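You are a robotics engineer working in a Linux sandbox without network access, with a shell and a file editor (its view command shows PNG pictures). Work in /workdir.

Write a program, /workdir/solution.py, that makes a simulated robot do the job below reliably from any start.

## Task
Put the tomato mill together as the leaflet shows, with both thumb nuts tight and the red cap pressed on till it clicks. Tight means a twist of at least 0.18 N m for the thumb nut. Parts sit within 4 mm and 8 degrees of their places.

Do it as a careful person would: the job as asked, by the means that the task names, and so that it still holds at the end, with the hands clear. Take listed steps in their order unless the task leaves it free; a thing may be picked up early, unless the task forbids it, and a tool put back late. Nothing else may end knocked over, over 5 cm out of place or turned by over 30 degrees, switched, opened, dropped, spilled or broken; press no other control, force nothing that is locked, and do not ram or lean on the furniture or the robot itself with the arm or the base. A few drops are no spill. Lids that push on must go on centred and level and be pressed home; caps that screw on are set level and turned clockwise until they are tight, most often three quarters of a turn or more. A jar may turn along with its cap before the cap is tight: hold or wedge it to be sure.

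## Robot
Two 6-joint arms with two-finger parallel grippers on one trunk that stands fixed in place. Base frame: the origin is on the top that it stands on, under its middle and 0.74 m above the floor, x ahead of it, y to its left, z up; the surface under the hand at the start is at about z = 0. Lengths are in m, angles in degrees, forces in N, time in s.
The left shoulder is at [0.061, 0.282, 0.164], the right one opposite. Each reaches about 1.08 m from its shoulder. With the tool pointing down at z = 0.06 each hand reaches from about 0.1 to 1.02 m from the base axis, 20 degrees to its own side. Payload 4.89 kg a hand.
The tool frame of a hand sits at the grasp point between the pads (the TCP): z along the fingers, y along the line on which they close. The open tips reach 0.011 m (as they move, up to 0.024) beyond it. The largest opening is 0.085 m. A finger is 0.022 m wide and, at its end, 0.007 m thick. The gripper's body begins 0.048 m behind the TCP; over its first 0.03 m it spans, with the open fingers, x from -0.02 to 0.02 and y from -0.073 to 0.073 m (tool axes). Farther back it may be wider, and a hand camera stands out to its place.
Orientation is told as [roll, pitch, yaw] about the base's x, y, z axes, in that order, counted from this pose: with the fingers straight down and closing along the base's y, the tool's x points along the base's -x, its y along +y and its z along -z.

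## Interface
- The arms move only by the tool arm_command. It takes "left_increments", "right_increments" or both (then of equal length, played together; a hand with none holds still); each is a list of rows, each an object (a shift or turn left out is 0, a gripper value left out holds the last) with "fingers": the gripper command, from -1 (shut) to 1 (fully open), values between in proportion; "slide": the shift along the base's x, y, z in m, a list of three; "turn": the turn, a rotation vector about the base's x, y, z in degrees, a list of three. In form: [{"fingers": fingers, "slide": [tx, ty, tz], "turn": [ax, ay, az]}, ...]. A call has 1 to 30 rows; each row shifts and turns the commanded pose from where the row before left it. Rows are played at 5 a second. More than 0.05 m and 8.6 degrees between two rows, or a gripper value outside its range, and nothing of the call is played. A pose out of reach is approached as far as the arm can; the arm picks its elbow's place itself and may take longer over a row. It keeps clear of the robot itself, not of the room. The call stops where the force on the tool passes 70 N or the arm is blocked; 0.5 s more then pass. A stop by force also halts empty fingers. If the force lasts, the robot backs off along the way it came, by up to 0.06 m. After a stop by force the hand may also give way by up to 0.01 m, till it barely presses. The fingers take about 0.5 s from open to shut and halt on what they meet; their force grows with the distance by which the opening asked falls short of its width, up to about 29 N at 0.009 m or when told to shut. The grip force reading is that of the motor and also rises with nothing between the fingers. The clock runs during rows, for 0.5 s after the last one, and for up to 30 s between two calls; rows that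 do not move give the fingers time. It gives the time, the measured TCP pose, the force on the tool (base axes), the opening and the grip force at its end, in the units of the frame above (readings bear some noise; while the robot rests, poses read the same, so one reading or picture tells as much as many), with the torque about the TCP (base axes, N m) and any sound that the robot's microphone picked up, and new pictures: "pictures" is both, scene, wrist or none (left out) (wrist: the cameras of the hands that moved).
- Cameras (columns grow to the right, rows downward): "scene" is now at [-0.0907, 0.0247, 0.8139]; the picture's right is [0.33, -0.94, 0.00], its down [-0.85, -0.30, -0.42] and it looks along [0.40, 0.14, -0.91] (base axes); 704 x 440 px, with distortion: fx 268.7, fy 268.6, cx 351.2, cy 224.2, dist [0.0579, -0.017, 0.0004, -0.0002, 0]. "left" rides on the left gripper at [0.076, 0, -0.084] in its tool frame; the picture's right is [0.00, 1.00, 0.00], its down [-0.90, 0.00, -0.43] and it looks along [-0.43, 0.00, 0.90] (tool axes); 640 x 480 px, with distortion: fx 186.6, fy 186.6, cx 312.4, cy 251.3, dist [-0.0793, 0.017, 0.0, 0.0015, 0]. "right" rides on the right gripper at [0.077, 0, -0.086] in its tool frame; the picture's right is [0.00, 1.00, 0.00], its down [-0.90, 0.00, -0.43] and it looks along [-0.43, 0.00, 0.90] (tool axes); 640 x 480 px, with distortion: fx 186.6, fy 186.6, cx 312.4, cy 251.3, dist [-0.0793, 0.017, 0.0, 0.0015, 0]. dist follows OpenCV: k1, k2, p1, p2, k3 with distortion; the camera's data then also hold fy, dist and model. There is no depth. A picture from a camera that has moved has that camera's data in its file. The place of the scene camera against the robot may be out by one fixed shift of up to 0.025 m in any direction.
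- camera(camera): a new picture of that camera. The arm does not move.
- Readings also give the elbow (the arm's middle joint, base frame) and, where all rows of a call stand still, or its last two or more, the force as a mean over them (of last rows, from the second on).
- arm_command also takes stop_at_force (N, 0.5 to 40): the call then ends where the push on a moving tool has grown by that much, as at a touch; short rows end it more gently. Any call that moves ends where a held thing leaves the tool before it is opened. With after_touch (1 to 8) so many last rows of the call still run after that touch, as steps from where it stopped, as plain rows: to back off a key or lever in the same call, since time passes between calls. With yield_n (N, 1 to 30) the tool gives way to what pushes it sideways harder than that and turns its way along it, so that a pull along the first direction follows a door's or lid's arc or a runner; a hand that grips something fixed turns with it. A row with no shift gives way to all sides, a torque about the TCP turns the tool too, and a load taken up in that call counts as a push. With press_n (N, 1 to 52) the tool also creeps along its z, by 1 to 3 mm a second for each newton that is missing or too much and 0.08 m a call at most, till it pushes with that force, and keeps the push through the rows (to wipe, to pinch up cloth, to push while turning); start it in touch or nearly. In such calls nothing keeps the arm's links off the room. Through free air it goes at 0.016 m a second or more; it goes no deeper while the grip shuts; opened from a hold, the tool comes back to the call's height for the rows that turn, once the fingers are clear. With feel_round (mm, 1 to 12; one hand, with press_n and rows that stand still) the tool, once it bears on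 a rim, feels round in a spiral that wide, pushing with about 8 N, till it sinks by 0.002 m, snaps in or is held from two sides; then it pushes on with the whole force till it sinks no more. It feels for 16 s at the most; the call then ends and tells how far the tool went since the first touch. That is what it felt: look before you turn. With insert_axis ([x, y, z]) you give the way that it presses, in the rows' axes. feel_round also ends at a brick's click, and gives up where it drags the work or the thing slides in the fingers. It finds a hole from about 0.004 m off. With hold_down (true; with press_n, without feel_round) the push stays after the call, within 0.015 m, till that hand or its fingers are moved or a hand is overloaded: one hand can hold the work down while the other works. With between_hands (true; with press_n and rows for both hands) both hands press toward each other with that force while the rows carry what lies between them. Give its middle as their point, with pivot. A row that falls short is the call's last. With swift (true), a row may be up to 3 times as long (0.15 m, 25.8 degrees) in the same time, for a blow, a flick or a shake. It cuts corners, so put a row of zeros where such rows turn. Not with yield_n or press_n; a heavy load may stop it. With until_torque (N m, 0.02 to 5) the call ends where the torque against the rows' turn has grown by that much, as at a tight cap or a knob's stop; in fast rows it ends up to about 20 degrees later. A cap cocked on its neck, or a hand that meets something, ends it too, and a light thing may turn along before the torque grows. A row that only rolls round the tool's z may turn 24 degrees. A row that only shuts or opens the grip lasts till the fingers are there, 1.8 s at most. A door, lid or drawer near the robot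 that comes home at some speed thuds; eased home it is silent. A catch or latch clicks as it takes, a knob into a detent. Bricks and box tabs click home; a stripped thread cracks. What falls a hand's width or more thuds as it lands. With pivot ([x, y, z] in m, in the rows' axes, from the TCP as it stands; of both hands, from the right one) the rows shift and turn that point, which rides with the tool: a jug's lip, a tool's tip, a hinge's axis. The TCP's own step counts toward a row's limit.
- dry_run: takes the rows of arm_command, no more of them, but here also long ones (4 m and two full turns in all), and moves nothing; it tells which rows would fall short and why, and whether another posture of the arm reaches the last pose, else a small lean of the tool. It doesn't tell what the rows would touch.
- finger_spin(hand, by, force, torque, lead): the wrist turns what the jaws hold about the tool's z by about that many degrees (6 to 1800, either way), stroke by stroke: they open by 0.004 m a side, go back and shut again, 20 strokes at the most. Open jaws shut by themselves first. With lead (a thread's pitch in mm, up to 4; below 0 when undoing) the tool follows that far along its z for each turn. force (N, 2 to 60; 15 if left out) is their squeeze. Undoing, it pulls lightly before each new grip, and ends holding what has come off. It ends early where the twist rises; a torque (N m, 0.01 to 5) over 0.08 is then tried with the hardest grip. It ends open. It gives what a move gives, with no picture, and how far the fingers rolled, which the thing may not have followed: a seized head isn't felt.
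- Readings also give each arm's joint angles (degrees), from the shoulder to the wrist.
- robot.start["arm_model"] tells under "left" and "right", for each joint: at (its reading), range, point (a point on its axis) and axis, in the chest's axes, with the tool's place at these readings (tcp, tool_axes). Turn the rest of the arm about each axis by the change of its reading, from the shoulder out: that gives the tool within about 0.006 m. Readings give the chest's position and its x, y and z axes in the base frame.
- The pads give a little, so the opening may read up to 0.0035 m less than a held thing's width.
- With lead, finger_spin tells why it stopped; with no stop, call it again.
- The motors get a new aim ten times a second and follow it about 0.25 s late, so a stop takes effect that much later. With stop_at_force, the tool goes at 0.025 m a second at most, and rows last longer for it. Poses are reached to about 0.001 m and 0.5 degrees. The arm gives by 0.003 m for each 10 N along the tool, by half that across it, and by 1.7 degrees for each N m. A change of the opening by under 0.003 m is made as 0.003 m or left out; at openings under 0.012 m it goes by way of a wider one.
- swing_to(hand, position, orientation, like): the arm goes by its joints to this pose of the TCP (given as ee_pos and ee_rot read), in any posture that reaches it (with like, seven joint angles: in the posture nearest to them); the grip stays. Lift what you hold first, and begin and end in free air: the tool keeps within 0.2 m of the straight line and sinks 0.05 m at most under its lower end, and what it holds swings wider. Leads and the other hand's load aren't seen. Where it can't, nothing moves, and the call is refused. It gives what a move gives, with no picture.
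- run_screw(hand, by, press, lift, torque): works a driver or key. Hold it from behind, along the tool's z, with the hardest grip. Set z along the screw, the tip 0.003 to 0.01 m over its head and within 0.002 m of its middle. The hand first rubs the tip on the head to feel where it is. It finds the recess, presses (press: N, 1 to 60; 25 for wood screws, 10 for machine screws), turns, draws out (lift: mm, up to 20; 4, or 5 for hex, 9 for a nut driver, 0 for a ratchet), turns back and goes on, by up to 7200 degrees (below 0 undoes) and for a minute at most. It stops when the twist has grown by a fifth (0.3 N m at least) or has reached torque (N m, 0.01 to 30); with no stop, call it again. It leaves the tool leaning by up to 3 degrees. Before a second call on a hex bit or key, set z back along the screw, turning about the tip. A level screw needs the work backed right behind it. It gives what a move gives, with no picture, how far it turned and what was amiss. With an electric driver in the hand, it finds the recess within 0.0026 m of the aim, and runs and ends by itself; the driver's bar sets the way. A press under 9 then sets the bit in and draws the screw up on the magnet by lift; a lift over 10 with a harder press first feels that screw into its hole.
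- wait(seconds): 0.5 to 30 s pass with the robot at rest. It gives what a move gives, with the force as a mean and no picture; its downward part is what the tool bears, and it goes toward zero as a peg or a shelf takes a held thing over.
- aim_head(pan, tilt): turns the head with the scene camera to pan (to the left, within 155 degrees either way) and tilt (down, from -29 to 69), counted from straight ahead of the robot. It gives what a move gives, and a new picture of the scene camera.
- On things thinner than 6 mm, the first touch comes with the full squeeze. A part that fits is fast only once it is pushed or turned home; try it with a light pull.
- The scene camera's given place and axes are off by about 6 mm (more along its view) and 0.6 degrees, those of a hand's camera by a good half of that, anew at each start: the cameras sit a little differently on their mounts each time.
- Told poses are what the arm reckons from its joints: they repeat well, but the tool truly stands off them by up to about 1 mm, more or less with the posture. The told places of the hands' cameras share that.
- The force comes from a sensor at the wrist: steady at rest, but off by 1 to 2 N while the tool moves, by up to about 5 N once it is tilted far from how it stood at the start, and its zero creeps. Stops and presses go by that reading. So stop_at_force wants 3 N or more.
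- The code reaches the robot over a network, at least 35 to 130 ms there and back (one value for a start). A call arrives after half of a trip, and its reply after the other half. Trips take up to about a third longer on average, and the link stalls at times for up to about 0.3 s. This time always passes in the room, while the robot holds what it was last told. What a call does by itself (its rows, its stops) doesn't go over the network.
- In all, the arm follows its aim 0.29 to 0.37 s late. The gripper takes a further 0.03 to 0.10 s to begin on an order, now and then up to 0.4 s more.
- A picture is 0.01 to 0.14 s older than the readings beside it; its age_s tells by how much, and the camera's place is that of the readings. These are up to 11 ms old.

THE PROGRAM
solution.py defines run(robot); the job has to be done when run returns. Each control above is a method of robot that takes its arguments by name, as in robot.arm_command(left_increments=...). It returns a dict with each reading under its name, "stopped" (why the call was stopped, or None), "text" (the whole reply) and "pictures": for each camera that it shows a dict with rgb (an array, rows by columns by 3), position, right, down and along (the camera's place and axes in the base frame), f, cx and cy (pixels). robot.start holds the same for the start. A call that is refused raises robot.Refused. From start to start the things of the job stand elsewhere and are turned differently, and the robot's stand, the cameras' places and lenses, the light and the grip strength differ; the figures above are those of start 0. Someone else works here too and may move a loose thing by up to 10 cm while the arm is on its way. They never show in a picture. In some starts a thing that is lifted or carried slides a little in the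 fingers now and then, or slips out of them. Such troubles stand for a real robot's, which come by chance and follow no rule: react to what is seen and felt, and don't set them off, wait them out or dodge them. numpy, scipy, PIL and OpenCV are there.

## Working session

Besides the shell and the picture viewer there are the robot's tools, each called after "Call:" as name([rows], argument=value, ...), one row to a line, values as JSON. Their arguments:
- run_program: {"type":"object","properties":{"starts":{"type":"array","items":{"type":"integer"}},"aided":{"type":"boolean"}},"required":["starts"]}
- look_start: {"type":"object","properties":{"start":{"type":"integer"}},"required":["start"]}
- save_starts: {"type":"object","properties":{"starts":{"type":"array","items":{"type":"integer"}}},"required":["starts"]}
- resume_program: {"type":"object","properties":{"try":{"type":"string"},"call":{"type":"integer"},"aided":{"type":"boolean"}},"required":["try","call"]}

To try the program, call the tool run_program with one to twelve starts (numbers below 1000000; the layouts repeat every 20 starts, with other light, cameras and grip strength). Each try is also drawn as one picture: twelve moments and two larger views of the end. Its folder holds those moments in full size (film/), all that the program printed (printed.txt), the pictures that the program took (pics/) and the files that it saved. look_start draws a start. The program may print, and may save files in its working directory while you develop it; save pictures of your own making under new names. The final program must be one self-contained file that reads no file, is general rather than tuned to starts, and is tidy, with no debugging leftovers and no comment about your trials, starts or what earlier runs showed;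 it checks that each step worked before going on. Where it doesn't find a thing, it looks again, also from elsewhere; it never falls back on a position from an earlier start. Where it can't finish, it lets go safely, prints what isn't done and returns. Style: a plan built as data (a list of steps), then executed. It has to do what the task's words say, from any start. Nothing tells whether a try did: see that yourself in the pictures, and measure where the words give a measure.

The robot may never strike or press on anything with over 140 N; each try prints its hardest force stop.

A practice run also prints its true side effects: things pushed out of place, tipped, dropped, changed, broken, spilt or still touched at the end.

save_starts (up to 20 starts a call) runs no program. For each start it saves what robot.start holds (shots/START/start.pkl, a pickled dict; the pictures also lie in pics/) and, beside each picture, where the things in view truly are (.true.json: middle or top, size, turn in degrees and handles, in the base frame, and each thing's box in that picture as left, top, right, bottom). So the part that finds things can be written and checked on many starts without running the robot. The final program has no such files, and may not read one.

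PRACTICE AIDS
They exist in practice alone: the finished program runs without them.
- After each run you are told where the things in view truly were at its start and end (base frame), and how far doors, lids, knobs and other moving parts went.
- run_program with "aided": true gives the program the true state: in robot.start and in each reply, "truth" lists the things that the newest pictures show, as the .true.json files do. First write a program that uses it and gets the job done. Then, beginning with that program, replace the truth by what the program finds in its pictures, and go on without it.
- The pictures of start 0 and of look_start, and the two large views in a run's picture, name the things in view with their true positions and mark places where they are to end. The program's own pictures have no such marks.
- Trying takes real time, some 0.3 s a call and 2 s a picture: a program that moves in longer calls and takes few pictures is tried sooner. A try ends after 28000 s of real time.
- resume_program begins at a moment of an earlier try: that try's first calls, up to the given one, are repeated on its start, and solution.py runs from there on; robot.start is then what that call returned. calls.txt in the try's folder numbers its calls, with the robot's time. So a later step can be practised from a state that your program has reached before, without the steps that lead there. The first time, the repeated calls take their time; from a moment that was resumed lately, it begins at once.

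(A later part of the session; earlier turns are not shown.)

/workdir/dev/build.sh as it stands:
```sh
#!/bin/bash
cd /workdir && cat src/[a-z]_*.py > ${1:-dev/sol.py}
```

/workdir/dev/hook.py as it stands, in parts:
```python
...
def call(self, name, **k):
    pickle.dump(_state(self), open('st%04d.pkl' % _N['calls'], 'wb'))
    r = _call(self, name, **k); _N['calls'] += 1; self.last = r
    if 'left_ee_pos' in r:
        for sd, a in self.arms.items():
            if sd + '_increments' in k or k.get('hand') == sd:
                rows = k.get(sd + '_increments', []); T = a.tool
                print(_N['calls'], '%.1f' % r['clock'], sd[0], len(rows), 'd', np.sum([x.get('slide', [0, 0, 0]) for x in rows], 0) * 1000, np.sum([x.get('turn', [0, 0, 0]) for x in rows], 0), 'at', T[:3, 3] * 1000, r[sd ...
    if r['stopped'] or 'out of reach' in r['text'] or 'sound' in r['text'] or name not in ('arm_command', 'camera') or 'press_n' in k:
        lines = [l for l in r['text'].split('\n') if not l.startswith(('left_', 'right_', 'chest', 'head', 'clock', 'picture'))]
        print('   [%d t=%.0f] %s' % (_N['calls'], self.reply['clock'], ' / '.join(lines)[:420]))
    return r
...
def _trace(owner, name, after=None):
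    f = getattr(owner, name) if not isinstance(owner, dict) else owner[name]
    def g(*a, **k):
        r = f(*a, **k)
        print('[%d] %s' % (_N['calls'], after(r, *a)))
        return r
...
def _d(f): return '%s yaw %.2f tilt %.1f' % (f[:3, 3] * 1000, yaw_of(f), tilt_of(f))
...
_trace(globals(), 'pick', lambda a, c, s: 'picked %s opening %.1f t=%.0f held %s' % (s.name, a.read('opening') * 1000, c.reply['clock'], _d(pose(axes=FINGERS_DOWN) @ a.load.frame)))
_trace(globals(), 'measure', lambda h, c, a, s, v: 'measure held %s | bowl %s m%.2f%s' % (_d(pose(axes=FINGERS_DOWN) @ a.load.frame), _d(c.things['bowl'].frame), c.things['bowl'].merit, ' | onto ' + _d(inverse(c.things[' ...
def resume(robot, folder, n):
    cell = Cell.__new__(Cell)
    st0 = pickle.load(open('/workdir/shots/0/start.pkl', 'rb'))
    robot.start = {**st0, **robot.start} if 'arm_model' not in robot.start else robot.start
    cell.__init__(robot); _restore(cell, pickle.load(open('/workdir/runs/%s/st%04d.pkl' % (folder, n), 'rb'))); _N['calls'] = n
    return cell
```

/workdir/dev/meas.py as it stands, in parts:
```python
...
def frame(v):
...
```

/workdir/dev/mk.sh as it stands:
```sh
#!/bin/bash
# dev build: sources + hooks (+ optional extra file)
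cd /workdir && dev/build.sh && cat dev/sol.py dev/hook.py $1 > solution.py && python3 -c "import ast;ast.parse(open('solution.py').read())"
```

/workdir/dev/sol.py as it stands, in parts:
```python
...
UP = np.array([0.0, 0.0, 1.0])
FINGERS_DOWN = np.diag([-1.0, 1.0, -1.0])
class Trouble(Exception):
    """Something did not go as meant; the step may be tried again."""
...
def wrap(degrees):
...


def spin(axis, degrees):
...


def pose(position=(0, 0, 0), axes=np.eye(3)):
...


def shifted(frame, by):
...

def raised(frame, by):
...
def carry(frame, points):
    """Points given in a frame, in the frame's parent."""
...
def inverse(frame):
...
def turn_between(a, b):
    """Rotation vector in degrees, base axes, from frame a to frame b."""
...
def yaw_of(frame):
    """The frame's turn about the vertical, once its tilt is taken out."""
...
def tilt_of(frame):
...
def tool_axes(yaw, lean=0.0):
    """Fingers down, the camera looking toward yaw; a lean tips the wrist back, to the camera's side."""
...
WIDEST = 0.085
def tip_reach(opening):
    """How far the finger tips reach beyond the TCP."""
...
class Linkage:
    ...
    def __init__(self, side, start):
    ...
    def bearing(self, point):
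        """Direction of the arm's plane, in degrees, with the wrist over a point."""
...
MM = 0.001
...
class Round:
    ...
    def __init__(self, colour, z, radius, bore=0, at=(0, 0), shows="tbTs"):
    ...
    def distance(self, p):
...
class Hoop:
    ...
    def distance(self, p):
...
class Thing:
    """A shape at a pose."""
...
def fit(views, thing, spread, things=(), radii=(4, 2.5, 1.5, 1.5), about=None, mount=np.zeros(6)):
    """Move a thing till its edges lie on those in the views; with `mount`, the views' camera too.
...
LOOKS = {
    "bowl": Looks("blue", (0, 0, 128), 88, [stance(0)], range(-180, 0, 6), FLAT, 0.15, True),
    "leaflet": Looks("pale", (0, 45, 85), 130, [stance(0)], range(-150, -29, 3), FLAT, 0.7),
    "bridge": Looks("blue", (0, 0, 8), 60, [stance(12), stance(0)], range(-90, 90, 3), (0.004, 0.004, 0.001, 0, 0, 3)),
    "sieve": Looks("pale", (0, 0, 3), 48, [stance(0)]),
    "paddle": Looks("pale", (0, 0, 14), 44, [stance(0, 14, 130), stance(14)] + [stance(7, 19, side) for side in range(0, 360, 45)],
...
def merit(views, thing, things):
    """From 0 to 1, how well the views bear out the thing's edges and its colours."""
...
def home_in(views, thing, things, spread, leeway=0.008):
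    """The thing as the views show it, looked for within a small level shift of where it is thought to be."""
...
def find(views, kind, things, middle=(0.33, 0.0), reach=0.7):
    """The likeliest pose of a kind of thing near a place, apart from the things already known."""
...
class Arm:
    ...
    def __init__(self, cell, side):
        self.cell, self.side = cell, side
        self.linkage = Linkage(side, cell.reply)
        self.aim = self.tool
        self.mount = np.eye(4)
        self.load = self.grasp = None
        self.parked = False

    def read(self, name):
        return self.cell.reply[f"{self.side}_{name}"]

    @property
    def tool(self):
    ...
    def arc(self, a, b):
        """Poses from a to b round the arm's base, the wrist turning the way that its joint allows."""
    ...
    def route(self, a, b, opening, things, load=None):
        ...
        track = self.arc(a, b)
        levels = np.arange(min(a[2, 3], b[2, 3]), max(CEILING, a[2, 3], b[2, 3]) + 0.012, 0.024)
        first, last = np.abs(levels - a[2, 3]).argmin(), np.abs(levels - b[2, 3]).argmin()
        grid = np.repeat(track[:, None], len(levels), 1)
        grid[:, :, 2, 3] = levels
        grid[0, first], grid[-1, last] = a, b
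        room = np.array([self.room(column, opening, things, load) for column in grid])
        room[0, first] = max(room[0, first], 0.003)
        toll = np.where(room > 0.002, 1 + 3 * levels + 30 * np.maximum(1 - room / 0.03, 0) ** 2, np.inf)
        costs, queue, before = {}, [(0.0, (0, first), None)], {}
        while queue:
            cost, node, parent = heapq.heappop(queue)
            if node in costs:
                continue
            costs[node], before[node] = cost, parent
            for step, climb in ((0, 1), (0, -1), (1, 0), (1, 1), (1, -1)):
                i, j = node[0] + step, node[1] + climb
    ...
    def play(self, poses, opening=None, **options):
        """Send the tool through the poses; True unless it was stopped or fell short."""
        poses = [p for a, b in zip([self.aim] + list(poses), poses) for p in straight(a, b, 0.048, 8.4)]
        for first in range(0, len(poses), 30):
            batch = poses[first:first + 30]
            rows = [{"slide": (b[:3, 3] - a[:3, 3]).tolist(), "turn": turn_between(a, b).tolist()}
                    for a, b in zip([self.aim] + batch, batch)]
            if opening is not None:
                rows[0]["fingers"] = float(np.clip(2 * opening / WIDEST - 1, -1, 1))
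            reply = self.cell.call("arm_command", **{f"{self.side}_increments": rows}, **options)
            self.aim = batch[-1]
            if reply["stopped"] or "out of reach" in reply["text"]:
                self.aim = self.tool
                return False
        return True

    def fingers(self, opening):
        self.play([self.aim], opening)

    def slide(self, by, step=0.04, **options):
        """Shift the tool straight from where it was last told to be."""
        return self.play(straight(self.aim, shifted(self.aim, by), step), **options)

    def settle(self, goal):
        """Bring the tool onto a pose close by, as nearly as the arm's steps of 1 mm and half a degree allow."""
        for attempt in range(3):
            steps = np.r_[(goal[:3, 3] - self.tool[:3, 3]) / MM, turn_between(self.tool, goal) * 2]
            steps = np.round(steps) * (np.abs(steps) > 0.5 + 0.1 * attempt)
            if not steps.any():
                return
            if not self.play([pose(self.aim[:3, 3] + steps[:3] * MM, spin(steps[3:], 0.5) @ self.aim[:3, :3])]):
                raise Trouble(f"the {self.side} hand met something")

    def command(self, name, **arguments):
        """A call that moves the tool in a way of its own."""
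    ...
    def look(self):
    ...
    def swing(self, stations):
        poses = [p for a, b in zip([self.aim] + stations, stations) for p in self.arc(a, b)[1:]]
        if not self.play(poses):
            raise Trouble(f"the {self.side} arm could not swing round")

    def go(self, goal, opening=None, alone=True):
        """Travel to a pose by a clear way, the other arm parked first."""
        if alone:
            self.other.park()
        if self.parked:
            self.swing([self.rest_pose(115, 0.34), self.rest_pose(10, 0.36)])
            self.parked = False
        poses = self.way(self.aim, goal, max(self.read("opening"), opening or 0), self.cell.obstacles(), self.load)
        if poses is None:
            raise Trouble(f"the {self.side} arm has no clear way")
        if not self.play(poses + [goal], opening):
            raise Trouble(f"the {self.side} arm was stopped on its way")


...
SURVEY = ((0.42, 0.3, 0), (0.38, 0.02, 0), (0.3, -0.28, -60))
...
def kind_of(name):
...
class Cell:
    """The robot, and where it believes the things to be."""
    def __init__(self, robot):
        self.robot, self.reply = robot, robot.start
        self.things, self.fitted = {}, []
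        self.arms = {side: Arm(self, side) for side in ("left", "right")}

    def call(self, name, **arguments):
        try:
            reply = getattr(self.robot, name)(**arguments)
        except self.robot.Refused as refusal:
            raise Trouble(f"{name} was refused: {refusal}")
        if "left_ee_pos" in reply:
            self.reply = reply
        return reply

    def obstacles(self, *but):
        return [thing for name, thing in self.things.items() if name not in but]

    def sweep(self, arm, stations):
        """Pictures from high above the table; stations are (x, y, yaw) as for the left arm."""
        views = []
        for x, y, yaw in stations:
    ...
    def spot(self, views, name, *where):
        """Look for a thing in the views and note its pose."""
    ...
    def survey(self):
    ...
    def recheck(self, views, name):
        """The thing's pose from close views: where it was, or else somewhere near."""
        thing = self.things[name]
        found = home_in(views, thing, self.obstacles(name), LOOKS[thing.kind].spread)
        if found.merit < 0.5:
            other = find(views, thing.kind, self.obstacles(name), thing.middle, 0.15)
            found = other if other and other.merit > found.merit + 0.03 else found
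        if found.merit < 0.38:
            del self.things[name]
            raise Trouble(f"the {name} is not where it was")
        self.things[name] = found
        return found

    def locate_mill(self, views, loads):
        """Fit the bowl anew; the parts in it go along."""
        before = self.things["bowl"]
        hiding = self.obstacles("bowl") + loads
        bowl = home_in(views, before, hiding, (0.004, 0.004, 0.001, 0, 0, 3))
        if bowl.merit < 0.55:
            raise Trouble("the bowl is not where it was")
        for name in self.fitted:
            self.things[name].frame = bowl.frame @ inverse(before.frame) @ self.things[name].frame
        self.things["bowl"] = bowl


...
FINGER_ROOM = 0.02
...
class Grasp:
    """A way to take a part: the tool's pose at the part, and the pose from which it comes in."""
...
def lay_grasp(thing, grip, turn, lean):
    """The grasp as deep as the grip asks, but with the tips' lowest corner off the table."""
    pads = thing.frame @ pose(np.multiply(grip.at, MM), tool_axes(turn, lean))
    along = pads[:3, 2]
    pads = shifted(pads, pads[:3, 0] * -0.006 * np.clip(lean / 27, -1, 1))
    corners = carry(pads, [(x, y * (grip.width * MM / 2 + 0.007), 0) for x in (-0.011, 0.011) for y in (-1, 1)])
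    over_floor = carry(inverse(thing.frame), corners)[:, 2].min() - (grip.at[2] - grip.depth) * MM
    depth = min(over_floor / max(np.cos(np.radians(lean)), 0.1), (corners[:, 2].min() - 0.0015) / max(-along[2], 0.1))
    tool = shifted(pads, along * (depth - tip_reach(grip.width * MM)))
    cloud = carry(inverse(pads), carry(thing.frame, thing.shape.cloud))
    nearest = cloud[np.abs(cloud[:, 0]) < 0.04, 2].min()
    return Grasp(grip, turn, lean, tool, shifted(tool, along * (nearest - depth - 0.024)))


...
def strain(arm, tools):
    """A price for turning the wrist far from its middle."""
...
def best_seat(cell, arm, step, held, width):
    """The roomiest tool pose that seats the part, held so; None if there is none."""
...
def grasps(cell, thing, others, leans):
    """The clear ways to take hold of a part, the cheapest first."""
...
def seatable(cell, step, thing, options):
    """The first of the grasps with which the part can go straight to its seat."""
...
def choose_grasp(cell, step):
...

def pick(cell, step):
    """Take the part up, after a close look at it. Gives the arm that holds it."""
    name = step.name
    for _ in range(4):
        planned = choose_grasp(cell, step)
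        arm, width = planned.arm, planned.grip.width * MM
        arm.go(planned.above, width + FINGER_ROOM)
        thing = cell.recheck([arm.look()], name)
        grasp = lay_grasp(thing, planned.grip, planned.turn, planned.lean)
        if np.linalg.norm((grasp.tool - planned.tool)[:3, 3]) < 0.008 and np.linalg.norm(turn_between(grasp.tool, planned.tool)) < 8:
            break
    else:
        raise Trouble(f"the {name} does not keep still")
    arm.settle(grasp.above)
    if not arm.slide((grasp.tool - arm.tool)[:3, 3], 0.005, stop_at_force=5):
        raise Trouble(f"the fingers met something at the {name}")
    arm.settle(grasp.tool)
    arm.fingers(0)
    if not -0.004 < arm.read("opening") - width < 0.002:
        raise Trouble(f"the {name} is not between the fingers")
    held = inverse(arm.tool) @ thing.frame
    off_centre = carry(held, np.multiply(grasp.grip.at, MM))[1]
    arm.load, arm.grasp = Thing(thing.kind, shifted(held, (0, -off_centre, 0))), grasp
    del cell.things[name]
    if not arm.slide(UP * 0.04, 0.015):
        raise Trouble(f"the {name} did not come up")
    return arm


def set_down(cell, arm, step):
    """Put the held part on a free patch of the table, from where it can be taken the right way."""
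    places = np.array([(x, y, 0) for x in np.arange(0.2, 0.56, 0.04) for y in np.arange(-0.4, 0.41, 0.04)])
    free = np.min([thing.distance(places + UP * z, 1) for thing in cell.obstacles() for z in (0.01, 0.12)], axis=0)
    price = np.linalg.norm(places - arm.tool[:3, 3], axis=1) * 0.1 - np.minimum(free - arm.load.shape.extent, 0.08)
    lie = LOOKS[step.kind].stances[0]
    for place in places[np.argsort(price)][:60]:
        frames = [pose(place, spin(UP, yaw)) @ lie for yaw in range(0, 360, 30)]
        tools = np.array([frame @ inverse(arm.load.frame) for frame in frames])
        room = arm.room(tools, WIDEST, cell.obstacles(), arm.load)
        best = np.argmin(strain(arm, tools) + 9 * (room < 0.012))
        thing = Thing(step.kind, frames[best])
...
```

```bash
cd /workdir && cat runs/021_start21/printed.txt | cut -c1-500
```

```text
   [158 t=310] right joints allow a turn about the tool's z of: [140.0, -200.0] / stopped in row 8 (right hand): the force on the tool changed by as much as was asked; the commanded pose now lies on the row's line, as far along as the tool got
   [159 t=312] right joints allow a turn about the tool's z of: [140.0, -200.0]
6 [341.6  49.8 197.8] [-1.4, 0.1, 6.9] ['stopped', 'text', 'clock', 'chest position', 'chest axes', 'head pan, tilt', 'truth', 'pictures'] None
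   [160 t=313] right joints allow a turn about the tool's z of: [140.0, -200.0]
10 [341.4  49.9 197.8] [-0.5, 0.1, 9.0] ['stopped', 'text', 'clock', 'chest position', 'chest axes', 'head pan, tilt', 'truth', 'pictures'] None
   [161 t=315] right joints allow a turn about the tool's z of: [140.0, -200.0] / heard: snap
15 [341.6  50.  196.8] [-1.2, -1.4, 14.2] ['stopped', 'text', 'clock', 'chest position', 'chest axes', 'head pan, tilt', 'heard', 'truth', 'pictures'] None
   [162 t=316] right joints allow a turn about the tool's z of: [140.0, -200.0]
20 [341.9  50.4 196.8] [-2.3, -2.7, 20.6] ['stopped', 'text', 'clock', 'chest position', 'chest axes', 'head pan, tilt', 'truth', 'pictures'] None
   [163 t=317] right joints allow a turn about the tool's z of: [140.0, -200.0]
25 [341.8  50.6 196.7] [-2.6, -3.0, 25.3] ['stopped', 'text', 'clock', 'chest position', 'chest axes', 'head pan, tilt', 'truth', 'pictures'] None
   [164 t=319] right joints allow a turn about the tool's z of: [140.0, -200.0]
30 [342.2  50.3 196.7] [-3.2, -2.5, 29.5] ['stopped', 'text', 'clock', 'chest position', 'chest axes', 'head pan, tilt', 'truth', 'pictures'] None
   [165 t=320] right joints allow a turn about the tool's z of: [140.0, -200.0]
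35 [342.5  50.9 196.6] [-3.3, -3.2, 34.7] ['stopped', 'text', 'clock', 'chest position', 'chest axes', 'head pan, tilt', 'truth', 'pictures'] None
   [166 t=322] right joints allow a turn about the tool's z of: [140.0, -200.0]
40 [342.4  50.5 196.5] [-3.9, -3.2, 39.1] ['stopped', 'text', 'clock', 'chest position', 'chest axes', 'head pan, tilt', 'truth', 'pictures'] None
   [167 t=323] right joints allow a turn about the tool's z of: [140.0, -200.0]
45 [342.4  50.6 196.5] [-4.0, -3.1, 45.9] ['stopped', 'text', 'clock', 'chest position', 'chest axes', 'head pan, tilt', 'truth', 'pictures'] None
   [168 t=324] right joints allow a turn about the tool's z of: [140.0, -200.0]
50 [342.6  50.9 196.4] [-4.4, -3.8, 50.3] ['stopped', 'text', 'clock', 'chest position', 'chest axes', 'head pan, tilt', 'truth', 'pictures'] None
[{'name': 'mill paddle', 'centre': [0.341, 0.05, 0.12], 'size': [0.098, 0.098, 0.09], 'yaw': -88.0, 'tilt': 0, 'foot_top_z': [0.075, 0.165]}, {'name': 'mill crank', 'centre': [0.343, 0.015, 0.164], 'size': [0.092, 0.025, 0.046], 'yaw': -88.0, 'tilt': 3, 'foot_top_z': [0.139, 0.19]}, {'name': 'crank cap', 'centre': [0.341, 0.05, 0.164], 'size': [0.022, 0.022, 0.018], 'yaw': 176.0, 'tilt': 0, 'foot_top_z': [0.155, 0.173]}, {'name': 'paddle holder', 'centre': [0.473, 0.254, 0.014], 'size': [0.09, 0
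```

```bash
cd /workdir
cat > dev/x_nut.py <<'EOF'
def run(robot):
    cell=resume(robot,'019_start21',138)
    arm=cell.arms['right'];arm.load=None
    print(arm.read('opening'))
    for tq in (0.15,0.2,0.26,0.26,0.33,0.4,0.5,0.65):
        g=pose((0.3405,-0.0527,0.138+0.0055+0.024),tool_axes(30))
        arm.play([g],0.036);arm.settle(g)
        r=arm.command('finger_spin',hand=arm.side,by=90,lead=1.0,torque=tq)
        print(tq,{k:x for k,x in r.items() if 'left' not in k and 'right' not in k and k not in('text','truth','chest axes')},arm.tool[:3,3],arm.read('ee_rot'),arm.read('opening'))
        v=arm.look();print([(t['centre'],t['yaw']) for t in cell.last['truth'] if 'nut' in t['name'] or 'bowl' in t['name']])
EOF
dev/mk.sh dev/x_nut.py
```

```text
(no output)
```

Call:
resume_program(try="019_start21", call=138, aided=true)

```text
start 21: the program ran to its end; ended at 535 s after 36 calls; force stops 0; side effects: none; picture: runs/022_start21/film.png
truly, at the start (base frame, m): sieve plate middle [0.247, 0.406, 0.01], turned 25.0 degrees; mill paddle middle [0.497, 0.349, 0.044], turned 106.0 degrees; coil spring middle [0.204, 0.14, 0.016], turned 150.0 degrees; mill bridge middle [0.348, -0.13, 0.016], turned 4.0 degrees; mill crank middle [0.561, 0.075, 0.023], turned -114.0 degrees; thumb nut middle [0.329, -0.26, 0.008], turned 114.0 degrees; thumb nut middle [0.562, -0.046, 0.008], turned -57.0 degrees; crank cap middle [0.311, 0.223, 0.009], turned 117.0 degrees; mill bowl middle [0.34, 0.05, 0.077], turned -90.0 degrees; leaflet middle [0.71, 0.036, 0.133], turned -90.0 degrees; bridge holder middle [0.348, -0.13, 0.006], turned -86.0 degrees
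truly, at the end (base frame, m): sieve plate middle [0.341, 0.049, 0.08], turned -6.0 degrees; mill paddle middle [0.341, 0.049, 0.12], turned -89.0 degrees; coil spring middle [0.341, 0.049, 0.113], turned 149.0 degrees; mill bridge middle [0.34, 0.049, 0.134], turned 89.0 degrees; mill crank middle [0.561, 0.075, 0.023], turned -114.0 degrees; thumb nut middle [0.339, -0.053, 0.146], turned 125.0 degrees; thumb nut middle [0.562, -0.046, 0.008], turned -57.0 degrees; crank cap middle [0.311, 0.223, 0.009], turned 117.0 degrees; mill bowl middle [0.34, 0.049, 0.077], turned -90.0 degrees; bridge holder middle [0.348, -0.13, 0.006], turned -86.0 degrees; paddle holder middle [0.473, 0.254, 0.014], turned -77.0 degrees; leaflet middle [0.71, 0.036, 0.133], turned -90.0 degrees
 [0.0, 0.2, 14.2] 0.0377
[([0.34, -0.053, 0.146], 128.0), ([0.562, -0.046, 0.008], -57.0), ([0.34, 0.049, 0.077], -90.0)]
   [149 t=461] fingers rolled: 8.0 / strokes: 2 / stopped: the twist at the wrist rose to the torque asked for
0.26 {'stopped': 'the twist at the wrist rose to the torque asked for', 'clock': 461.3, 'chest position': [-0.0, -0.0001, 0.1642], 'head pan, tilt': [27.4, 59.2], 'fingers rolled': 8.0, 'strokes': 2, 'pictures': {}} [ 0.34 -0.05  0.17] [0.0, 0.2, 13.1] 0.0379
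[([0.34, -0.053, 0.146], 127.0), ([0.562, -0.046, 0.008], -57.0), ([0.34, 0.049, 0.077], -90.0)]
   [153 t=476] fingers rolled: 8.0 / strokes: 2 / stopped: the twist at the wrist rose to the torque asked for
0.26 {'stopped': 'the twist at the wrist rose to the torque asked for', 'clock': 476.2, 'chest position': [-0.0, -0.0001, 0.1642], 'head pan, tilt': [27.4, 59.2], 'fingers rolled': 8.0, 'strokes': 2, 'pictures': {}} [ 0.34 -0.05  0.17] [0.0, 0.3, 13.7] 0.0377
[([0.34, -0.053, 0.146], 127.0), ([0.562, -0.046, 0.008], -57.0), ([0.34, 0.049, 0.077], -90.0)]
   [158 t=495] fingers rolled: 90.0 / strokes: 3
0.33 {'stopped': None, 'clock': 495.3, 'chest position': [-0.0, -0.0001, 0.1642], 'head pan, tilt': [27.4, 59.2], 'fingers rolled': 90.0, 'strokes': 3, 'pictures': {}} [ 0.34 -0.05  0.17] [-0.2, 0.2, -59.6] 0.0379
[([0.339, -0.053, 0.146], 127.0), ([0.562, -0.046, 0.008], -57.0), ([0.34, 0.049, 0.077], -90.0)]
   [163 t=508] fingers rolled: 90.0 / strokes: 2
0.4 {'stopped': None, 'clock': 508.4, 'chest position': [-0.0, -0.0001, 0.1642], 'head pan, tilt': [27.4, 59.2], 'fingers rolled': 90.0, 'strokes': 2, 'pictures': {}} [ 0.34 -0.05  0.17] [0.0, -0.4, -59.5] 0.0379
[([0.339, -0.053, 0.146], 126.0), ([0.562, -0.046, 0.008], -57.0), ([0.34, 0.049, 0.077], -90.0)]
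   [167 t=520] fingers rolled: 90.0 / strokes: 2
0.5 {'stopped': None, 'clock': 520.4, 'chest position': [-0.0, -0.0001, 0.1642], 'head pan, tilt': [27.4, 59.2], 'fingers rolled': 90.0, 'strokes': 2, 'pictures': {}} [ 0.34 -0.05  0.17] [0.4, -0.3, -60.0] 0.0379
[([0.339, -0.053, 0.146], 126.0), ([0.562, -0.046, 0.008], -57.0), ([0.34, 0.049, 0.077], -90.0)]
   [173 t=535] fingers rolled: 90.0 / strokes: 2
0.65 {'stopped': None, 'clock': 534.7, 'chest position': [-0.0, -0.0001, 0.1642], 'head pan, tilt': [27.4, 59.2], 'fingers rolled': 90.0, 'strokes': 2, 'pictures': {}} [ 0.34 -0.05  0.17] [0.1, -0.3, -60.2] 0.0379
[([0.339, -0.053, 0.146], 125.0), ([0.562, -0.046, 0.008], -57.0), ([0.34, 0.049, 0.077], -90.0)]
```

```bash
cd /workdir && cat runs/022_start21/printed.txt | cut -c1-500
```

```text
0.0356
   [142 t=434] fingers rolled: 8.0 / strokes: 2 / stopped: the twist at the wrist rose to the torque asked for
0.15 {'stopped': 'the twist at the wrist rose to the torque asked for', 'clock': 433.5, 'chest position': [-0.0, -0.0001, 0.1642], 'head pan, tilt': [27.4, 59.2], 'fingers rolled': 8.0, 'strokes': 2, 'pictures': {}} [ 0.34 -0.05  0.17] [0.0, 0.2, 15.5] 0.0377
[([0.34, -0.053, 0.146], 128.0), ([0.562, -0.046, 0.008], -57.0), ([0.34, 0.049, 0.077], -90.0)]
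   [145 t=447] fingers rolled: 8.0 / strokes: 2 / stopped: the twist at the wrist rose to the torque asked for
0.2 {'stopped': 'the twist at the wrist rose to the torque asked for', 'clock': 446.9, 'chest position': [-0.0, -0.0001, 0.1642], 'head pan, tilt': [27.4, 59.2], 'fingers rolled': 8.0, 'strokes': 2, 'pictures': {}} [ 0.34 -0.05  0.17] [0.0, 0.2, 14.2] 0.0377
[([0.34, -0.053, 0.146], 128.0), ([0.562, -0.046, 0.008], -57.0), ([0.34, 0.049, 0.077], -90.0)]
   [149 t=461] fingers rolled: 8.0 / strokes: 2 / stopped: the twist at the wrist rose to the torque asked for
0.26 {'stopped': 'the twist at the wrist rose to the torque asked for', 'clock': 461.3, 'chest position': [-0.0, -0.0001, 0.1642], 'head pan, tilt': [27.4, 59.2], 'fingers rolled': 8.0, 'strokes': 2, 'pictures': {}} [ 0.34 -0.05  0.17] [0.0, 0.2, 13.1] 0.0379
[([0.34, -0.053, 0.146], 127.0), ([0.562, -0.046, 0.008], -57.0), ([0.34, 0.049, 0.077], -90.0)]
   [153 t=476] fingers rolled: 8.0 / strokes: 2 / stopped: the twist at the wrist rose to the torque asked for
0.26 {'stopped': 'the twist at the wrist rose to the torque asked for', 'clock': 476.2, 'chest position': [-0.0, -0.0001, 0.1642], 'head pan, tilt': [27.4, 59.2], 'fingers rolled': 8.0, 'strokes': 2, 'pictures': {}} [ 0.34 -0.05  0.17] [0.0, 0.3, 13.7] 0.0377
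[([0.34, -0.053, 0.146], 127.0), ([0.562, -0.046, 0.008], -57.0), ([0.34, 0.049, 0.077], -90.0)]
   [158 t=495] fingers rolled: 90.0 / strokes: 3
0.33 {'stopped': None, 'clock': 495.3, 'chest position': [-0.0, -0.0001, 0.1642], 'head pan, tilt': [27.4, 59.2], 'fingers rolled': 90.0, 'strokes': 3, 'pictures': {}} [ 0.34 -0.05  0.17] [-0.2, 0.2, -59.6] 0.0379
[([0.339, -0.053, 0.146], 127.0), ([0.562, -0.046, 0.008], -57.0), ([0.34, 0.049, 0.077], -90.0)]
   [163 t=508] fingers rolled: 90.0 / strokes: 2
0.4 {'stopped': None, 'clock': 508.4, 'chest position': [-0.0, -0.0001, 0.1642], 'head pan, tilt': [27.4, 59.2], 'fingers rolled': 90.0, 'strokes': 2, 'pictures': {}} [ 0.34 -0.05  0.17] [0.0, -0.4, -59.5] 0.0379
[([0.339, -0.053, 0.146], 126.0), ([0.562, -0.046, 0.008], -57.0), ([0.34, 0.049, 0.077], -90.0)]
   [167 t=520] fingers rolled: 90.0 / strokes: 2
0.5 {'stopped': None, 'clock': 520.4, 'chest position': [-0.0, -0.0001, 0.1642], 'head pan, tilt': [27.4, 59.2], 'fingers rolled': 90.0, 'strokes': 2, 'pictures': {}} [ 0.34 -0.05  0.17] [0.4, -0.3, -60.0] 0.0379
[([0.339, -0.053, 0.146], 126.0), ([0.562, -0.046, 0.008], -57.0), ([0.34, 0.049, 0.077], -90.0)]
   [173 t=535] fingers rolled: 90.0 / strokes: 2
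0.65 {'stopped': None, 'clock': 534.7, 'chest position': [-0.0, -0.0001, 0.1642], 'head pan, tilt': [27.4, 59.2], 'fingers rolled': 90.0, 'strokes': 2, 'pictures': {}} [ 0.34 -0.05  0.17] [0.1, -0.3, -60.2] 0.0379
[([0.339, -0.053, 0.146], 125.0), ([0.562, -0.046, 0.008], -57.0), ([0.34, 0.049, 0.077], -90.0)]
```

```bash
cd /workdir && nproc
cp -r src v/src_bak1 && python3 - <<'EOF'
s=open('src/g_job.py').read()
a=s.index('def pick(cell, step):')
s=s[:a]+'''def pick(cell, step):
    """Take the part up, after a close look at it. Gives the arm that holds it."""
    name = step.name
    for _ in range(4):
        planned = choose_grasp(cell, step)
        arm, width = planned.arm, planned.grip.width * MM
        arm.go(planned.above, width + FINGER_ROOM)
        thing = cell.recheck([arm.look()], name)
        grasp = lay_grasp(thing, planned.grip, planned.turn, planned.lean)
        if np.linalg.norm((grasp.tool - planned.tool)[:3, 3]) < 0.008 and np.linalg.norm(turn_between(grasp.tool, planned.tool)) < 8:
            break
    else:
        raise Trouble(f"the {name} does not keep still")
    arm.settle(grasp.above, 1)
    if not arm.slide((grasp.tool - arm.tool)[:3, 3], 0.005, stop_at_force=5):
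        raise Trouble(f"the fingers met something at the {name}")
    arm.settle(grasp.tool, 1)
    arm.fingers(0)
    if not -0.004 < arm.read("opening") - width < 0.002:
        raise Trouble(f"the {name} is not between the fingers")
    held = inverse(arm.tool) @ thing.frame
    off_centre = carry(held, np.multiply(grasp.grip.at, MM))[1]
    arm.load, arm.grasp = Thing(thing.kind, shifted(held, (0, -off_centre, 0))), grasp
    cell.lose(name)
    if not arm.slide(UP * 0.04, 0.015):
        raise Trouble(f"the {name} did not come up")
    return arm


def set_down(cell, arm, step):
    """Put the held part on a free patch of the table, from where it can be taken the right way."""
    places = np.array([(x, y, 0) for x in np.arange(0.2, 0.56, 0.04) for y in np.arange(-0.4, 0.41, 0.04)])
    free = np.min([thing.distance(places + UP * z, 1) for thing in cell.obstacles() for z in (0.01, 0.12)], axis=0)
    price = np.linalg.norm(places - arm.tool[:3, 3], axis=1) * 0.1 - np.minimum(free - arm.load.shape.extent, 0.08)
    lie = LOOKS[step.kind].stances[0]
    for place in places[np.argsort(price)][:60]:
        frames = [pose(place, spin(UP, yaw)) @ lie for yaw in range(0, 360, 30)]
        tools = np.array([frame @ inverse(arm.load.frame) for frame in frames])
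        room = arm.room(tools, WIDEST, cell.obstacles(), arm.load)
        best = np.argmin(strain(arm, tools) + 9 * (room < 0.012))
        thing = Thing(step.kind, frames[best])
        if room[best] >= 0.012 and seatable(cell, step, thing, grasps(cell, thing, cell.obstacles(), (0,))):
            break
    else:
        raise Trouble(f"there is no free place for the {step.name}")
    arm.go(raised(tools[best], 0.03))
    arm.slide(-UP * 0.05, 0.002, stop_at_force=3)
    let_go(cell, arm, step)
    arm.slide(-arm.aim[:3, 2] * 0.05)


def let_go(cell, arm, step):
    cell.things[step.name] = Thing(step.kind, arm.tool @ arm.load.frame)
    arm.load = None
    arm.fingers(arm.grasp.grip.width * MM + 0.012)


def fetch(cell, step):
    """Get the part into a hand, held so that it can go to its seat. Gives that arm."""
    for _ in range(4):
        if step.name not in cell.things:
            cell.search(step.name)
        arm = pick(cell, step)
        if abs(arm.grasp.lean) <= arm.grasp.grip.leans and best_seat(cell, arm, step, arm.load.frame, arm.grasp.grip.width) is not None:
            return arm
        set_down(cell, arm, step)
    raise Trouble(f"the {step.name} cannot be taken the right way")


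# ---------------------------------------------------------------- putting a part on its seat

def weigh_up(cell, arm):
    """A picture in which the held part's pose in the fingers is found anew."""
    view = arm.look()
    kind = arm.load.kind
    grip = view.tool @ pose(carry(arm.load.frame, np.multiply(arm.grasp.grip.at, MM)))
    turnable = len(LOOKS[kind].yaws) > 1
    load = fit([view], Thing(kind, view.tool @ arm.load.frame), (0.002, 0.001, 0.0007, 0, 1.5 * (kind == "paddle"), 2 * turnable),
               cell.obstacles(), about=grip)[0]
    load.merit = merit([view], load, cell.obstacles())
    arm.load, view.load = Thing(kind, inverse(view.tool) @ load.frame), load
    return view


def measure(cell, arm, step, views):
    """Look at the held part and at its seat. Gives the tool's pose with the part home."""
    views.append(weigh_up(cell, arm))
    cell.locate_mill(views)
    seat = cell.things["bowl"].frame @ pose(np.multiply(step.seat, MM))
    if step.onto:
        base = cell.things[step.onto] = fit(views, cell.things[step.onto], step.play, cell.obstacles(step.onto))[0]
        axis, foot = base.frame[:3, 2], base.frame[:3, 3]
        seat[:2, 3] = (foot + axis * (step.guide * MM - foot[2]) / axis[2])[:2]
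        if step.kind == "crank":
            seat[:3, :3] = spin(UP, yaw_of(base.frame))
    now = yaw_of(views[-1].load.frame) - yaw_of(seat)
    yaw = now if len(step.yaws) > 2 else min(step.yaws, key=lambda yaw: abs(wrap(yaw - now)))
    return seat @ pose(axes=spin(UP, yaw)) @ inverse(arm.load.frame)


def line_up(cell, arm, step):
    """Bring the held part over its seat, looking from the side and then from close above. Gives the tool's pose at home."""
    home, views = best_seat(cell, arm, step, arm.load.frame, arm.grasp.grip.width), []
    if home is None:
        raise Trouble(f"the {step.name} cannot be seated as it is held")
    clear = raised(home, (step.clear - step.seat[2]) * MM)
    arm.go(shifted(clear, clear[:3, 1] * 0.035))
    home = measure(cell, arm, step, views)
    arm.move([raised(home, clear[2, 3] - home[2, 3]), raised(home, step.entry * MM + 0.006)])
    home = measure(cell, arm, step, views)
    arm.settle(raised(home, step.entry * MM + 0.002))
    return home


def let_down(arm, home):
    """Lower the part; where it catches, press lightly and then feel for the hole. True once it is home."""
    ways = [{}, {"press_n": 8}, {"press_n": 8, "feel_round": 3}, {"press_n": 8, "feel_round": 3}]
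    for way in ways:
        if way:
            arm.press(-UP, **way)
        if arm.tool[2, 3] - home[2, 3] > 0.0015:
            arm.slide(UP * (home[2, 3] - 0.004 - arm.aim[2, 3]), 0.0015, stop_at_force=4)
        if arm.tool[2, 3] - home[2, 3] < 0.0015:
            return True
    return False


def insert(cell, arm, step):
    for _ in range(3):
        home = line_up(cell, arm, step)
        if let_down(arm, home):
            return
        arm.slide(UP * (home[2, 3] + step.entry * MM + 0.008 - arm.aim[2, 3]), 0.004)
    raise Trouble(f"the {step.name} does not go home")


def withdraw(arm):
    arm.slide(UP * max(0.225 - arm.aim[2, 3], 0.03), 0.02)


def inspect(cell, views, step, height):
    """Find the part anew at its seat. Gives how far above a height in mm it sits."""
    cell.locate_mill(views)
    bowl, others = cell.things["bowl"].frame, cell.obstacles(step.name)
    meant = bowl @ pose(np.multiply((*step.seat[:2], height), MM))
    thing = Thing(step.kind, pose(meant[:3, 3], spin(UP, yaw_of(cell.things[step.name].frame))))
    thing = home_in(views, thing, others, step.slack, 0.003)
    off = (thing.frame - meant)[:3, 3]
    if thing.merit < 0.2 or np.hypot(*off[:2]) > 0.004 or tilt_of(thing.frame) > 8:
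        raise Trouble(f"the {step.name} is not on its seat")
    cell.things[step.name] = thing
    return off[2] / MM


def seat_part(cell, step):
    arm = fetch(cell, step)
    insert(cell, arm, step)
    let_go(cell, arm, step)
    withdraw(arm)
    arm.fingers(WIDEST)
    if abs(inspect(cell, [arm.look()], step, step.seat[2])) > 3.5:
        raise Trouble(f"the {step.name} is not right down")
    cell.fitted.append(step.name)


def over_seat(cell, step, tips):
    """The arm that is out, and its upright pose over the fitted part with the tips at a height in mm."""
    arm = min(cell.arms.values(), key=lambda arm: arm.parked)
    place = cell.things[step.name].frame[:3, 3] * (1, 1, 0) + UP * (tips * MM + tip_reach(0.02))
    tools = np.array([pose(place, tool_axes(yaw)) for yaw in range(0, 360, 10)])
    return arm, tools[strain(arm, tools).argmin()]


def tighten(cell, step):
    """Spin the nut down, looking at it between goes, till it is on the bridge and bears the twist."""
    rise, held = step.seat[2] - NUT_DOWN, False
    for _ in range(9):
        arm, tool = over_seat(cell, step, NUT_DOWN + np.clip(rise, 0, 6) + 5.5)
        arm.move([tool] if arm.aim[2, 3] < 0.19 else [raised(tool, arm.aim[2, 3] - tool[2, 3]), tool], 0.038)
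        arm.settle(tool, 2)
        if held:
            arm.command("finger_spin", hand=arm.side, by=30, lead=PITCH, torque=FIRM_TWIST)
            withdraw(arm)
            return
        reply = arm.command("finger_spin", hand=arm.side, by=800, lead=PITCH, torque=TIGHT_TWIST)
        arm.fingers(0.05)
        rise = max(rise - reply["fingers rolled"] / 360 * PITCH, 0)
        rise = rise + inspect(cell, [arm.look()], step, NUT_DOWN + rise)
        held = "twist" in (reply["stopped"] or "") and rise < 1.2
    raise Trouble(f"the {step.name} does not come tight")


def press_home(cell, step):
    """Press the cap with the shut finger tips, harder and harder, till it clicks."""
    arm, tool = over_seat(cell, step, step.seat[2] + 18)
    arm.move([raised(tool, arm.aim[2, 3] - tool[2, 3])], 0)
    arm.fingers(0)
    arm.move([raised(tool, 0.006)])
    arm.settle(raised(tool, 0.005), 2)
    if arm.slide(-UP * 0.01, 0.001, stop_at_force=4):
        raise Trouble(f"the finger tips did not meet the {step.name}")
    for force in (18, 28, 40, 52):
        arm.press(-UP, press_n=force)
        if "snap" in cell.heard:
            break
    arm.slide(UP * 0.006, 0.002)
    withdraw(arm)
    arm.fingers(WIDEST)
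    if "snap" not in cell.heard:
        raise Trouble(f"the {step.name} did not click")


# ---------------------------------------------------------------- the plan

@dataclass
class Step:
    """A part's seat in the bowl's frame, the rise from which it may touch, and the height that clears the mill, in mm."""
    name: str
    seat: tuple
    entry: float
    clear: float = 180
    yaws: tuple = range(0, 360, 15)
    onto: str = None
    guide: float = 0
    play: tuple = (0.0015, 0.0015, 0, 0, 0, 0)
    slack: tuple = (0.001, 0.001, 0.002, 0, 0, 0)
    fasten: object = None

    @property
    def kind(self):
        return kind_of(self.name)


NUT_DOWN, PITCH, TIGHT_TWIST, FIRM_TWIST = 138, 1.0, 0.21, 0.28
SHAFT, ROCKING = (0.0015, 0.0015, 0.0003, 1, 1, 4), (0.001, 0.001, 0.002, 3, 3, 3)
PLAN = [Step("sieve", (0, 0, 70), 9, slack=ROCKING),
        Step("paddle", (0, 0, 74.5), 14.5, yaws=(0,), onto="sieve", guide=89, slack=ROCKING),
        Step("spring", (0, 0, 97.5), 67.5, onto="paddle", guide=150, play=SHAFT),
        Step("bridge", (0, 0, 130), 35, yaws=(0, 180), slack=ROCKING),
        Step("first nut", (102, 0, 144), 10, fasten=tighten),
        Step("second nut", (-102, 0, 144), 10, fasten=tighten),
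        Step("crank", (0, 0, 143.2), 22, yaws=(0,), onto="paddle", guide=155, play=SHAFT, slack=ROCKING),
        Step("cap", (0, 0, 156), 9, 198, onto="paddle", guide=162, play=SHAFT, fasten=press_home)]


def recover(cell, step):
    """Get the hands empty and up in the clear."""
    for arm in cell.arms.values():
        if arm.load:
            arm.slide(UP * 0.03, 0.01)
            set_down(cell, arm, step)
        if not arm.parked and arm.aim[2, 3] < 0.22:
            arm.fingers(min(arm.read("opening") + 0.012, WIDEST))
            withdraw(arm)
    if step.name not in cell.fitted:
        cell.lose(step.name)


def carry_out(cell, step):
    """Do a step, trying again after trouble. True once it is done."""
    cell.heard, troubled = "", False
    for _ in range(6):
        try:
            if troubled:
                recover(cell, step)
            if step.name not in cell.fitted:
                seat_part(cell, step)
            if step.fasten:
                step.fasten(cell, step)
            return True
        except Trouble as trouble:
            print(f"{step.name}: {trouble}")
            troubled = True
    return False


def run(robot):
    cell = Cell(robot)
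    cell.survey()
    for step in PLAN:
        if not carry_out(cell, step):
            print("Not done:", step.name)
            return
    print("The mill is put together.")
'''
s=s.replace('''    return Grasp(grip, turn, lean, tool, shifted(tool, along * (nearest - depth - 0.024)))''',
'''    back = max(depth + 0.024 - nearest, (0.08 - tool[2, 3]) / max(-along[2], 0.6))
    return Grasp(grip, turn, lean, tool, shifted(tool, -along * back))''')
open('src/g_job.py','w').write(s)

s=open('src/e_arm.py').read()
s=s.replace('''            reply = self.cell.call("arm_command", **{f"{self.side}_increments": rows}, **options)
            self.aim = batch[-1]
            if reply["stopped"] or "out of reach" in reply["text"]:
                self.aim = self.tool
                return False
        return True
''','''            reply = self.cell.call("arm_command", **{f"{self.side}_increments": rows}, **options)
            stopped = reply["stopped"] or "out of reach" in reply["text"]
            self.aim = self.tool if stopped else batch[-1]
            self.check_load()
            if stopped:
                return False
        return True

    def check_load(self):
        if self.load and self.read("opening") < self.grasp.grip.width * MM * 0.4:
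            self.cell.last_place = carry(self.tool, self.load.middle)
            self.load = None
            raise Trouble("it slipped out of the fingers")

    def move(self, poses, opening=None):
        """Send the tool through poses that should be free."""
        if not self.play(poses, opening):
            raise Trouble(f"the {self.side} arm was stopped on its way")
''')
s=s.replace('''    def settle(self, goal):''','''    def settle(self, goal, attempts=3):''').replace("for attempt in range(3):\n            steps","for attempt in range(attempts):\n            steps")
s=s.replace('''            if not self.play([pose(self.aim[:3, 3] + steps[:3] * MM, spin(steps[3:], 0.5) @ self.aim[:3, :3])]):
                raise Trouble(f"the {self.side} hand met something")
''','''            self.move([pose(self.aim[:3, 3] + steps[:3] * MM, spin(steps[3:], 0.5) @ self.aim[:3, :3])])
''')
s=s.replace('''        self.aim = self.tool
        return reply
''','''        self.aim = self.tool
        self.check_load()
        return reply

    def press(self, way, **how):
        """Push along a way with the tool otherwise at rest."""
        self.command("arm_command", **{f"{self.side}_increments": [{}] * 5}, insert_axis=way.tolist(), **how)
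''')
s=s.replace('''        if not self.play(poses):
            raise Trouble(f"the {self.side} arm could not swing round")
''','''        self.move(poses)
''').replace('''        poses = [p for a, b in zip([self.aim] + stations, stations) for p in self.arc(a, b)[1:]]
        self.move(poses)
''','''        self.move([p for a, b in zip([self.aim] + stations, stations) for p in self.arc(a, b)[1:]])
''')
s=s.replace('''        if not self.play(poses + [goal], opening):
            raise Trouble(f"the {self.side} arm was stopped on its way")
''','''        self.move(poses + [goal], opening)
''')
s=s.replace('''toll = np.where(room > 0.002, 1 + 3 * levels + 30''','''toll = np.where(room > 0.002, 1 + (3 * levels if load else 12 * np.abs(levels - 0.22)) + 30''')
open('src/e_arm.py','w').write(s)

s=open('src/f_cell.py').read()
s=s.replace('''        self.things, self.fitted = {}, []
''','''        self.things, self.fitted = {}, []
        self.last_place, self.heard = None, ""
''')
s=s.replace('''            self.reply = reply
        return reply
''','''            self.reply = reply
        self.heard += str(reply.get("heard", ""))
        return reply

    def lose(self, name):
        """Give up knowing where a thing is, but for a hint where to look."""
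        if name in self.things:
            self.last_place = self.things.pop(name).middle
''')
s=s.replace('''            del self.things[name]
''','''            self.lose(name)
''')
a=s.index('    def locate_mill')
s=s[:a]+'''    def look_round(self, place):
        """Pictures of a place from several sides, by the first arm that gets there."""
        for arm in sorted(self.arms.values(), key=lambda arm: arm.parked):
            views = []
            for turn in (-100, 0, 100):
                axes = tool_axes(arm.linkage.bearing(place) + turn)
                goal = pose(place * (1, 1, 0) + UP * 0.25 + axes[:, 0] * 0.03, axes)
                if arm.room([goal], WIDEST, self.obstacles(), alone=True)[0] > 0.005:
                    arm.go(goal, WIDEST)
                    views.append(arm.look())
            if views:
                return views
        return []

    def search(self, name):
        """Look for a lost part where it was last, then all over the table."""
        views = [] if self.last_place is None else self.look_round(self.last_place)
        for arm in sorted(self.arms.values(), key=lambda arm: arm.parked):
            if views and self.spot(views, name):
                return
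            views += self.sweep(arm, SURVEY)
        if not self.spot(views, name):
            raise Trouble(f"the {name} is not to be found")

    def locate_mill(self, views):
        """Fit the bowl anew; the parts in it go along."""
        before, hiding = self.things["bowl"], self.obstacles("bowl")
        bowl = home_in(views, before, hiding, (0.004, 0.004, 0.001, 0, 0, 3))
        if bowl.merit < 0.55:
            bowl = find(views[-1:], "bowl", self.obstacles("bowl", *self.fitted), before.middle, 0.25)
        if not bowl or bowl.merit < 0.5:
            raise Trouble("the bowl is not where it was")
        for name in self.fitted:
            self.things[name].frame = bowl.frame @ inverse(before.frame) @ self.things[name].frame
        self.things["bowl"] = bowl
'''
open('src/f_cell.py','w').write(s)

s=open('dev/hook.py').read()
s=s.replace("or 'sound' in r['text']","or 'heard' in r")
s=s.replace("if not l.startswith(('left_', 'right_', 'chest', 'head', 'clock', 'picture'))]","if not l.startswith(('left_', 'right_', 'chest', 'head p', 'clock', 'picture', 'left joints', 'right joints'))]")
s=s.replace("' / '.join(lines)[:420]))","' / '.join(lines).replace('the force on the tool changed by as much as was asked','touch').split('; the commanded')[0][:300]))")
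s=s.replace("'measure held %s | bowl","'measure held %s m%.2f | bowl").replace("% (_d(pose(axes=FINGERS_DOWN) @ a.load.frame), _d(c.things['bowl'].frame)","% (_d(pose(axes=FINGERS_DOWN) @ a.load.frame), v[-1].load.merit, _d(c.things['bowl'].frame)")
s=s.replace("def resume(","""_trace(globals(), 'let_down', lambda r, a, h: 'let_down %s off %s' % (r, (a.tool - h)[:3, 3] * 1000))
_trace(globals(), 'inspect', lambda r, c, v, s, h: 'inspect %s dz %.1f %s m%.2f bowl m%.2f t=%.0f' % (s.name, r, _d(inverse(c.things['bowl'].frame) @ c.things[s.name].frame), c.things[s.name].merit, c.things['bowl'].merit, c.reply['clock']))
_trace(Cell, 'search', lambda r, c, n: 'search %s %s m%.2f' % (n, _d(c.things[n].frame), c.things[n].merit))
_trace(globals(), 'set_down', lambda r, c, a, s: 'set_down %s %s' % (s.name, _d(c.things[s.name].frame)))
def resume(""")
s=s.replace("    cell.__init__(robot); _restore","    cell.__init__(robot); _restore")
open('dev/hook.py','w').write(s)
EOF
dev/mk.sh; python3 -m pyflakes dev/sol.py 2>&1 | head; cat dev/t_plan.py
```

```text
2
python3.13: No module named pyflakes
from data import *
for n in range(20):
    c=layout(n);out=[];t0=time.time();c.arms['right'].parked=True
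    for step in PLAN:
        if step.name not in c.things: out.append(step.name+':?');continue
        th=c.things[step.name]
        try:
            g=choose_grasp(c,step);ok=seatable(c,step,th,[g])
            out.append('%s:%s%d%s%s'%(step.kind[:3],g.arm.side[0],g.lean,'' if g.grip is GRIPS[step.kind][0] else '*','' if ok else ' RELAY')+('(%.1f)'%g.cost if g.cost>3 else ''))
            g.arm.parked=False;g.arm.other.parked=True
        except Trouble as e: out.append(step.name+' NONE')
        c.things[step.name]=Thing(step.kind,c.things['bowl'].frame@pose(np.array(step.seat)*MM))
    print(n,'%.1fs'%(time.time()-t0),' '.join(out))
```

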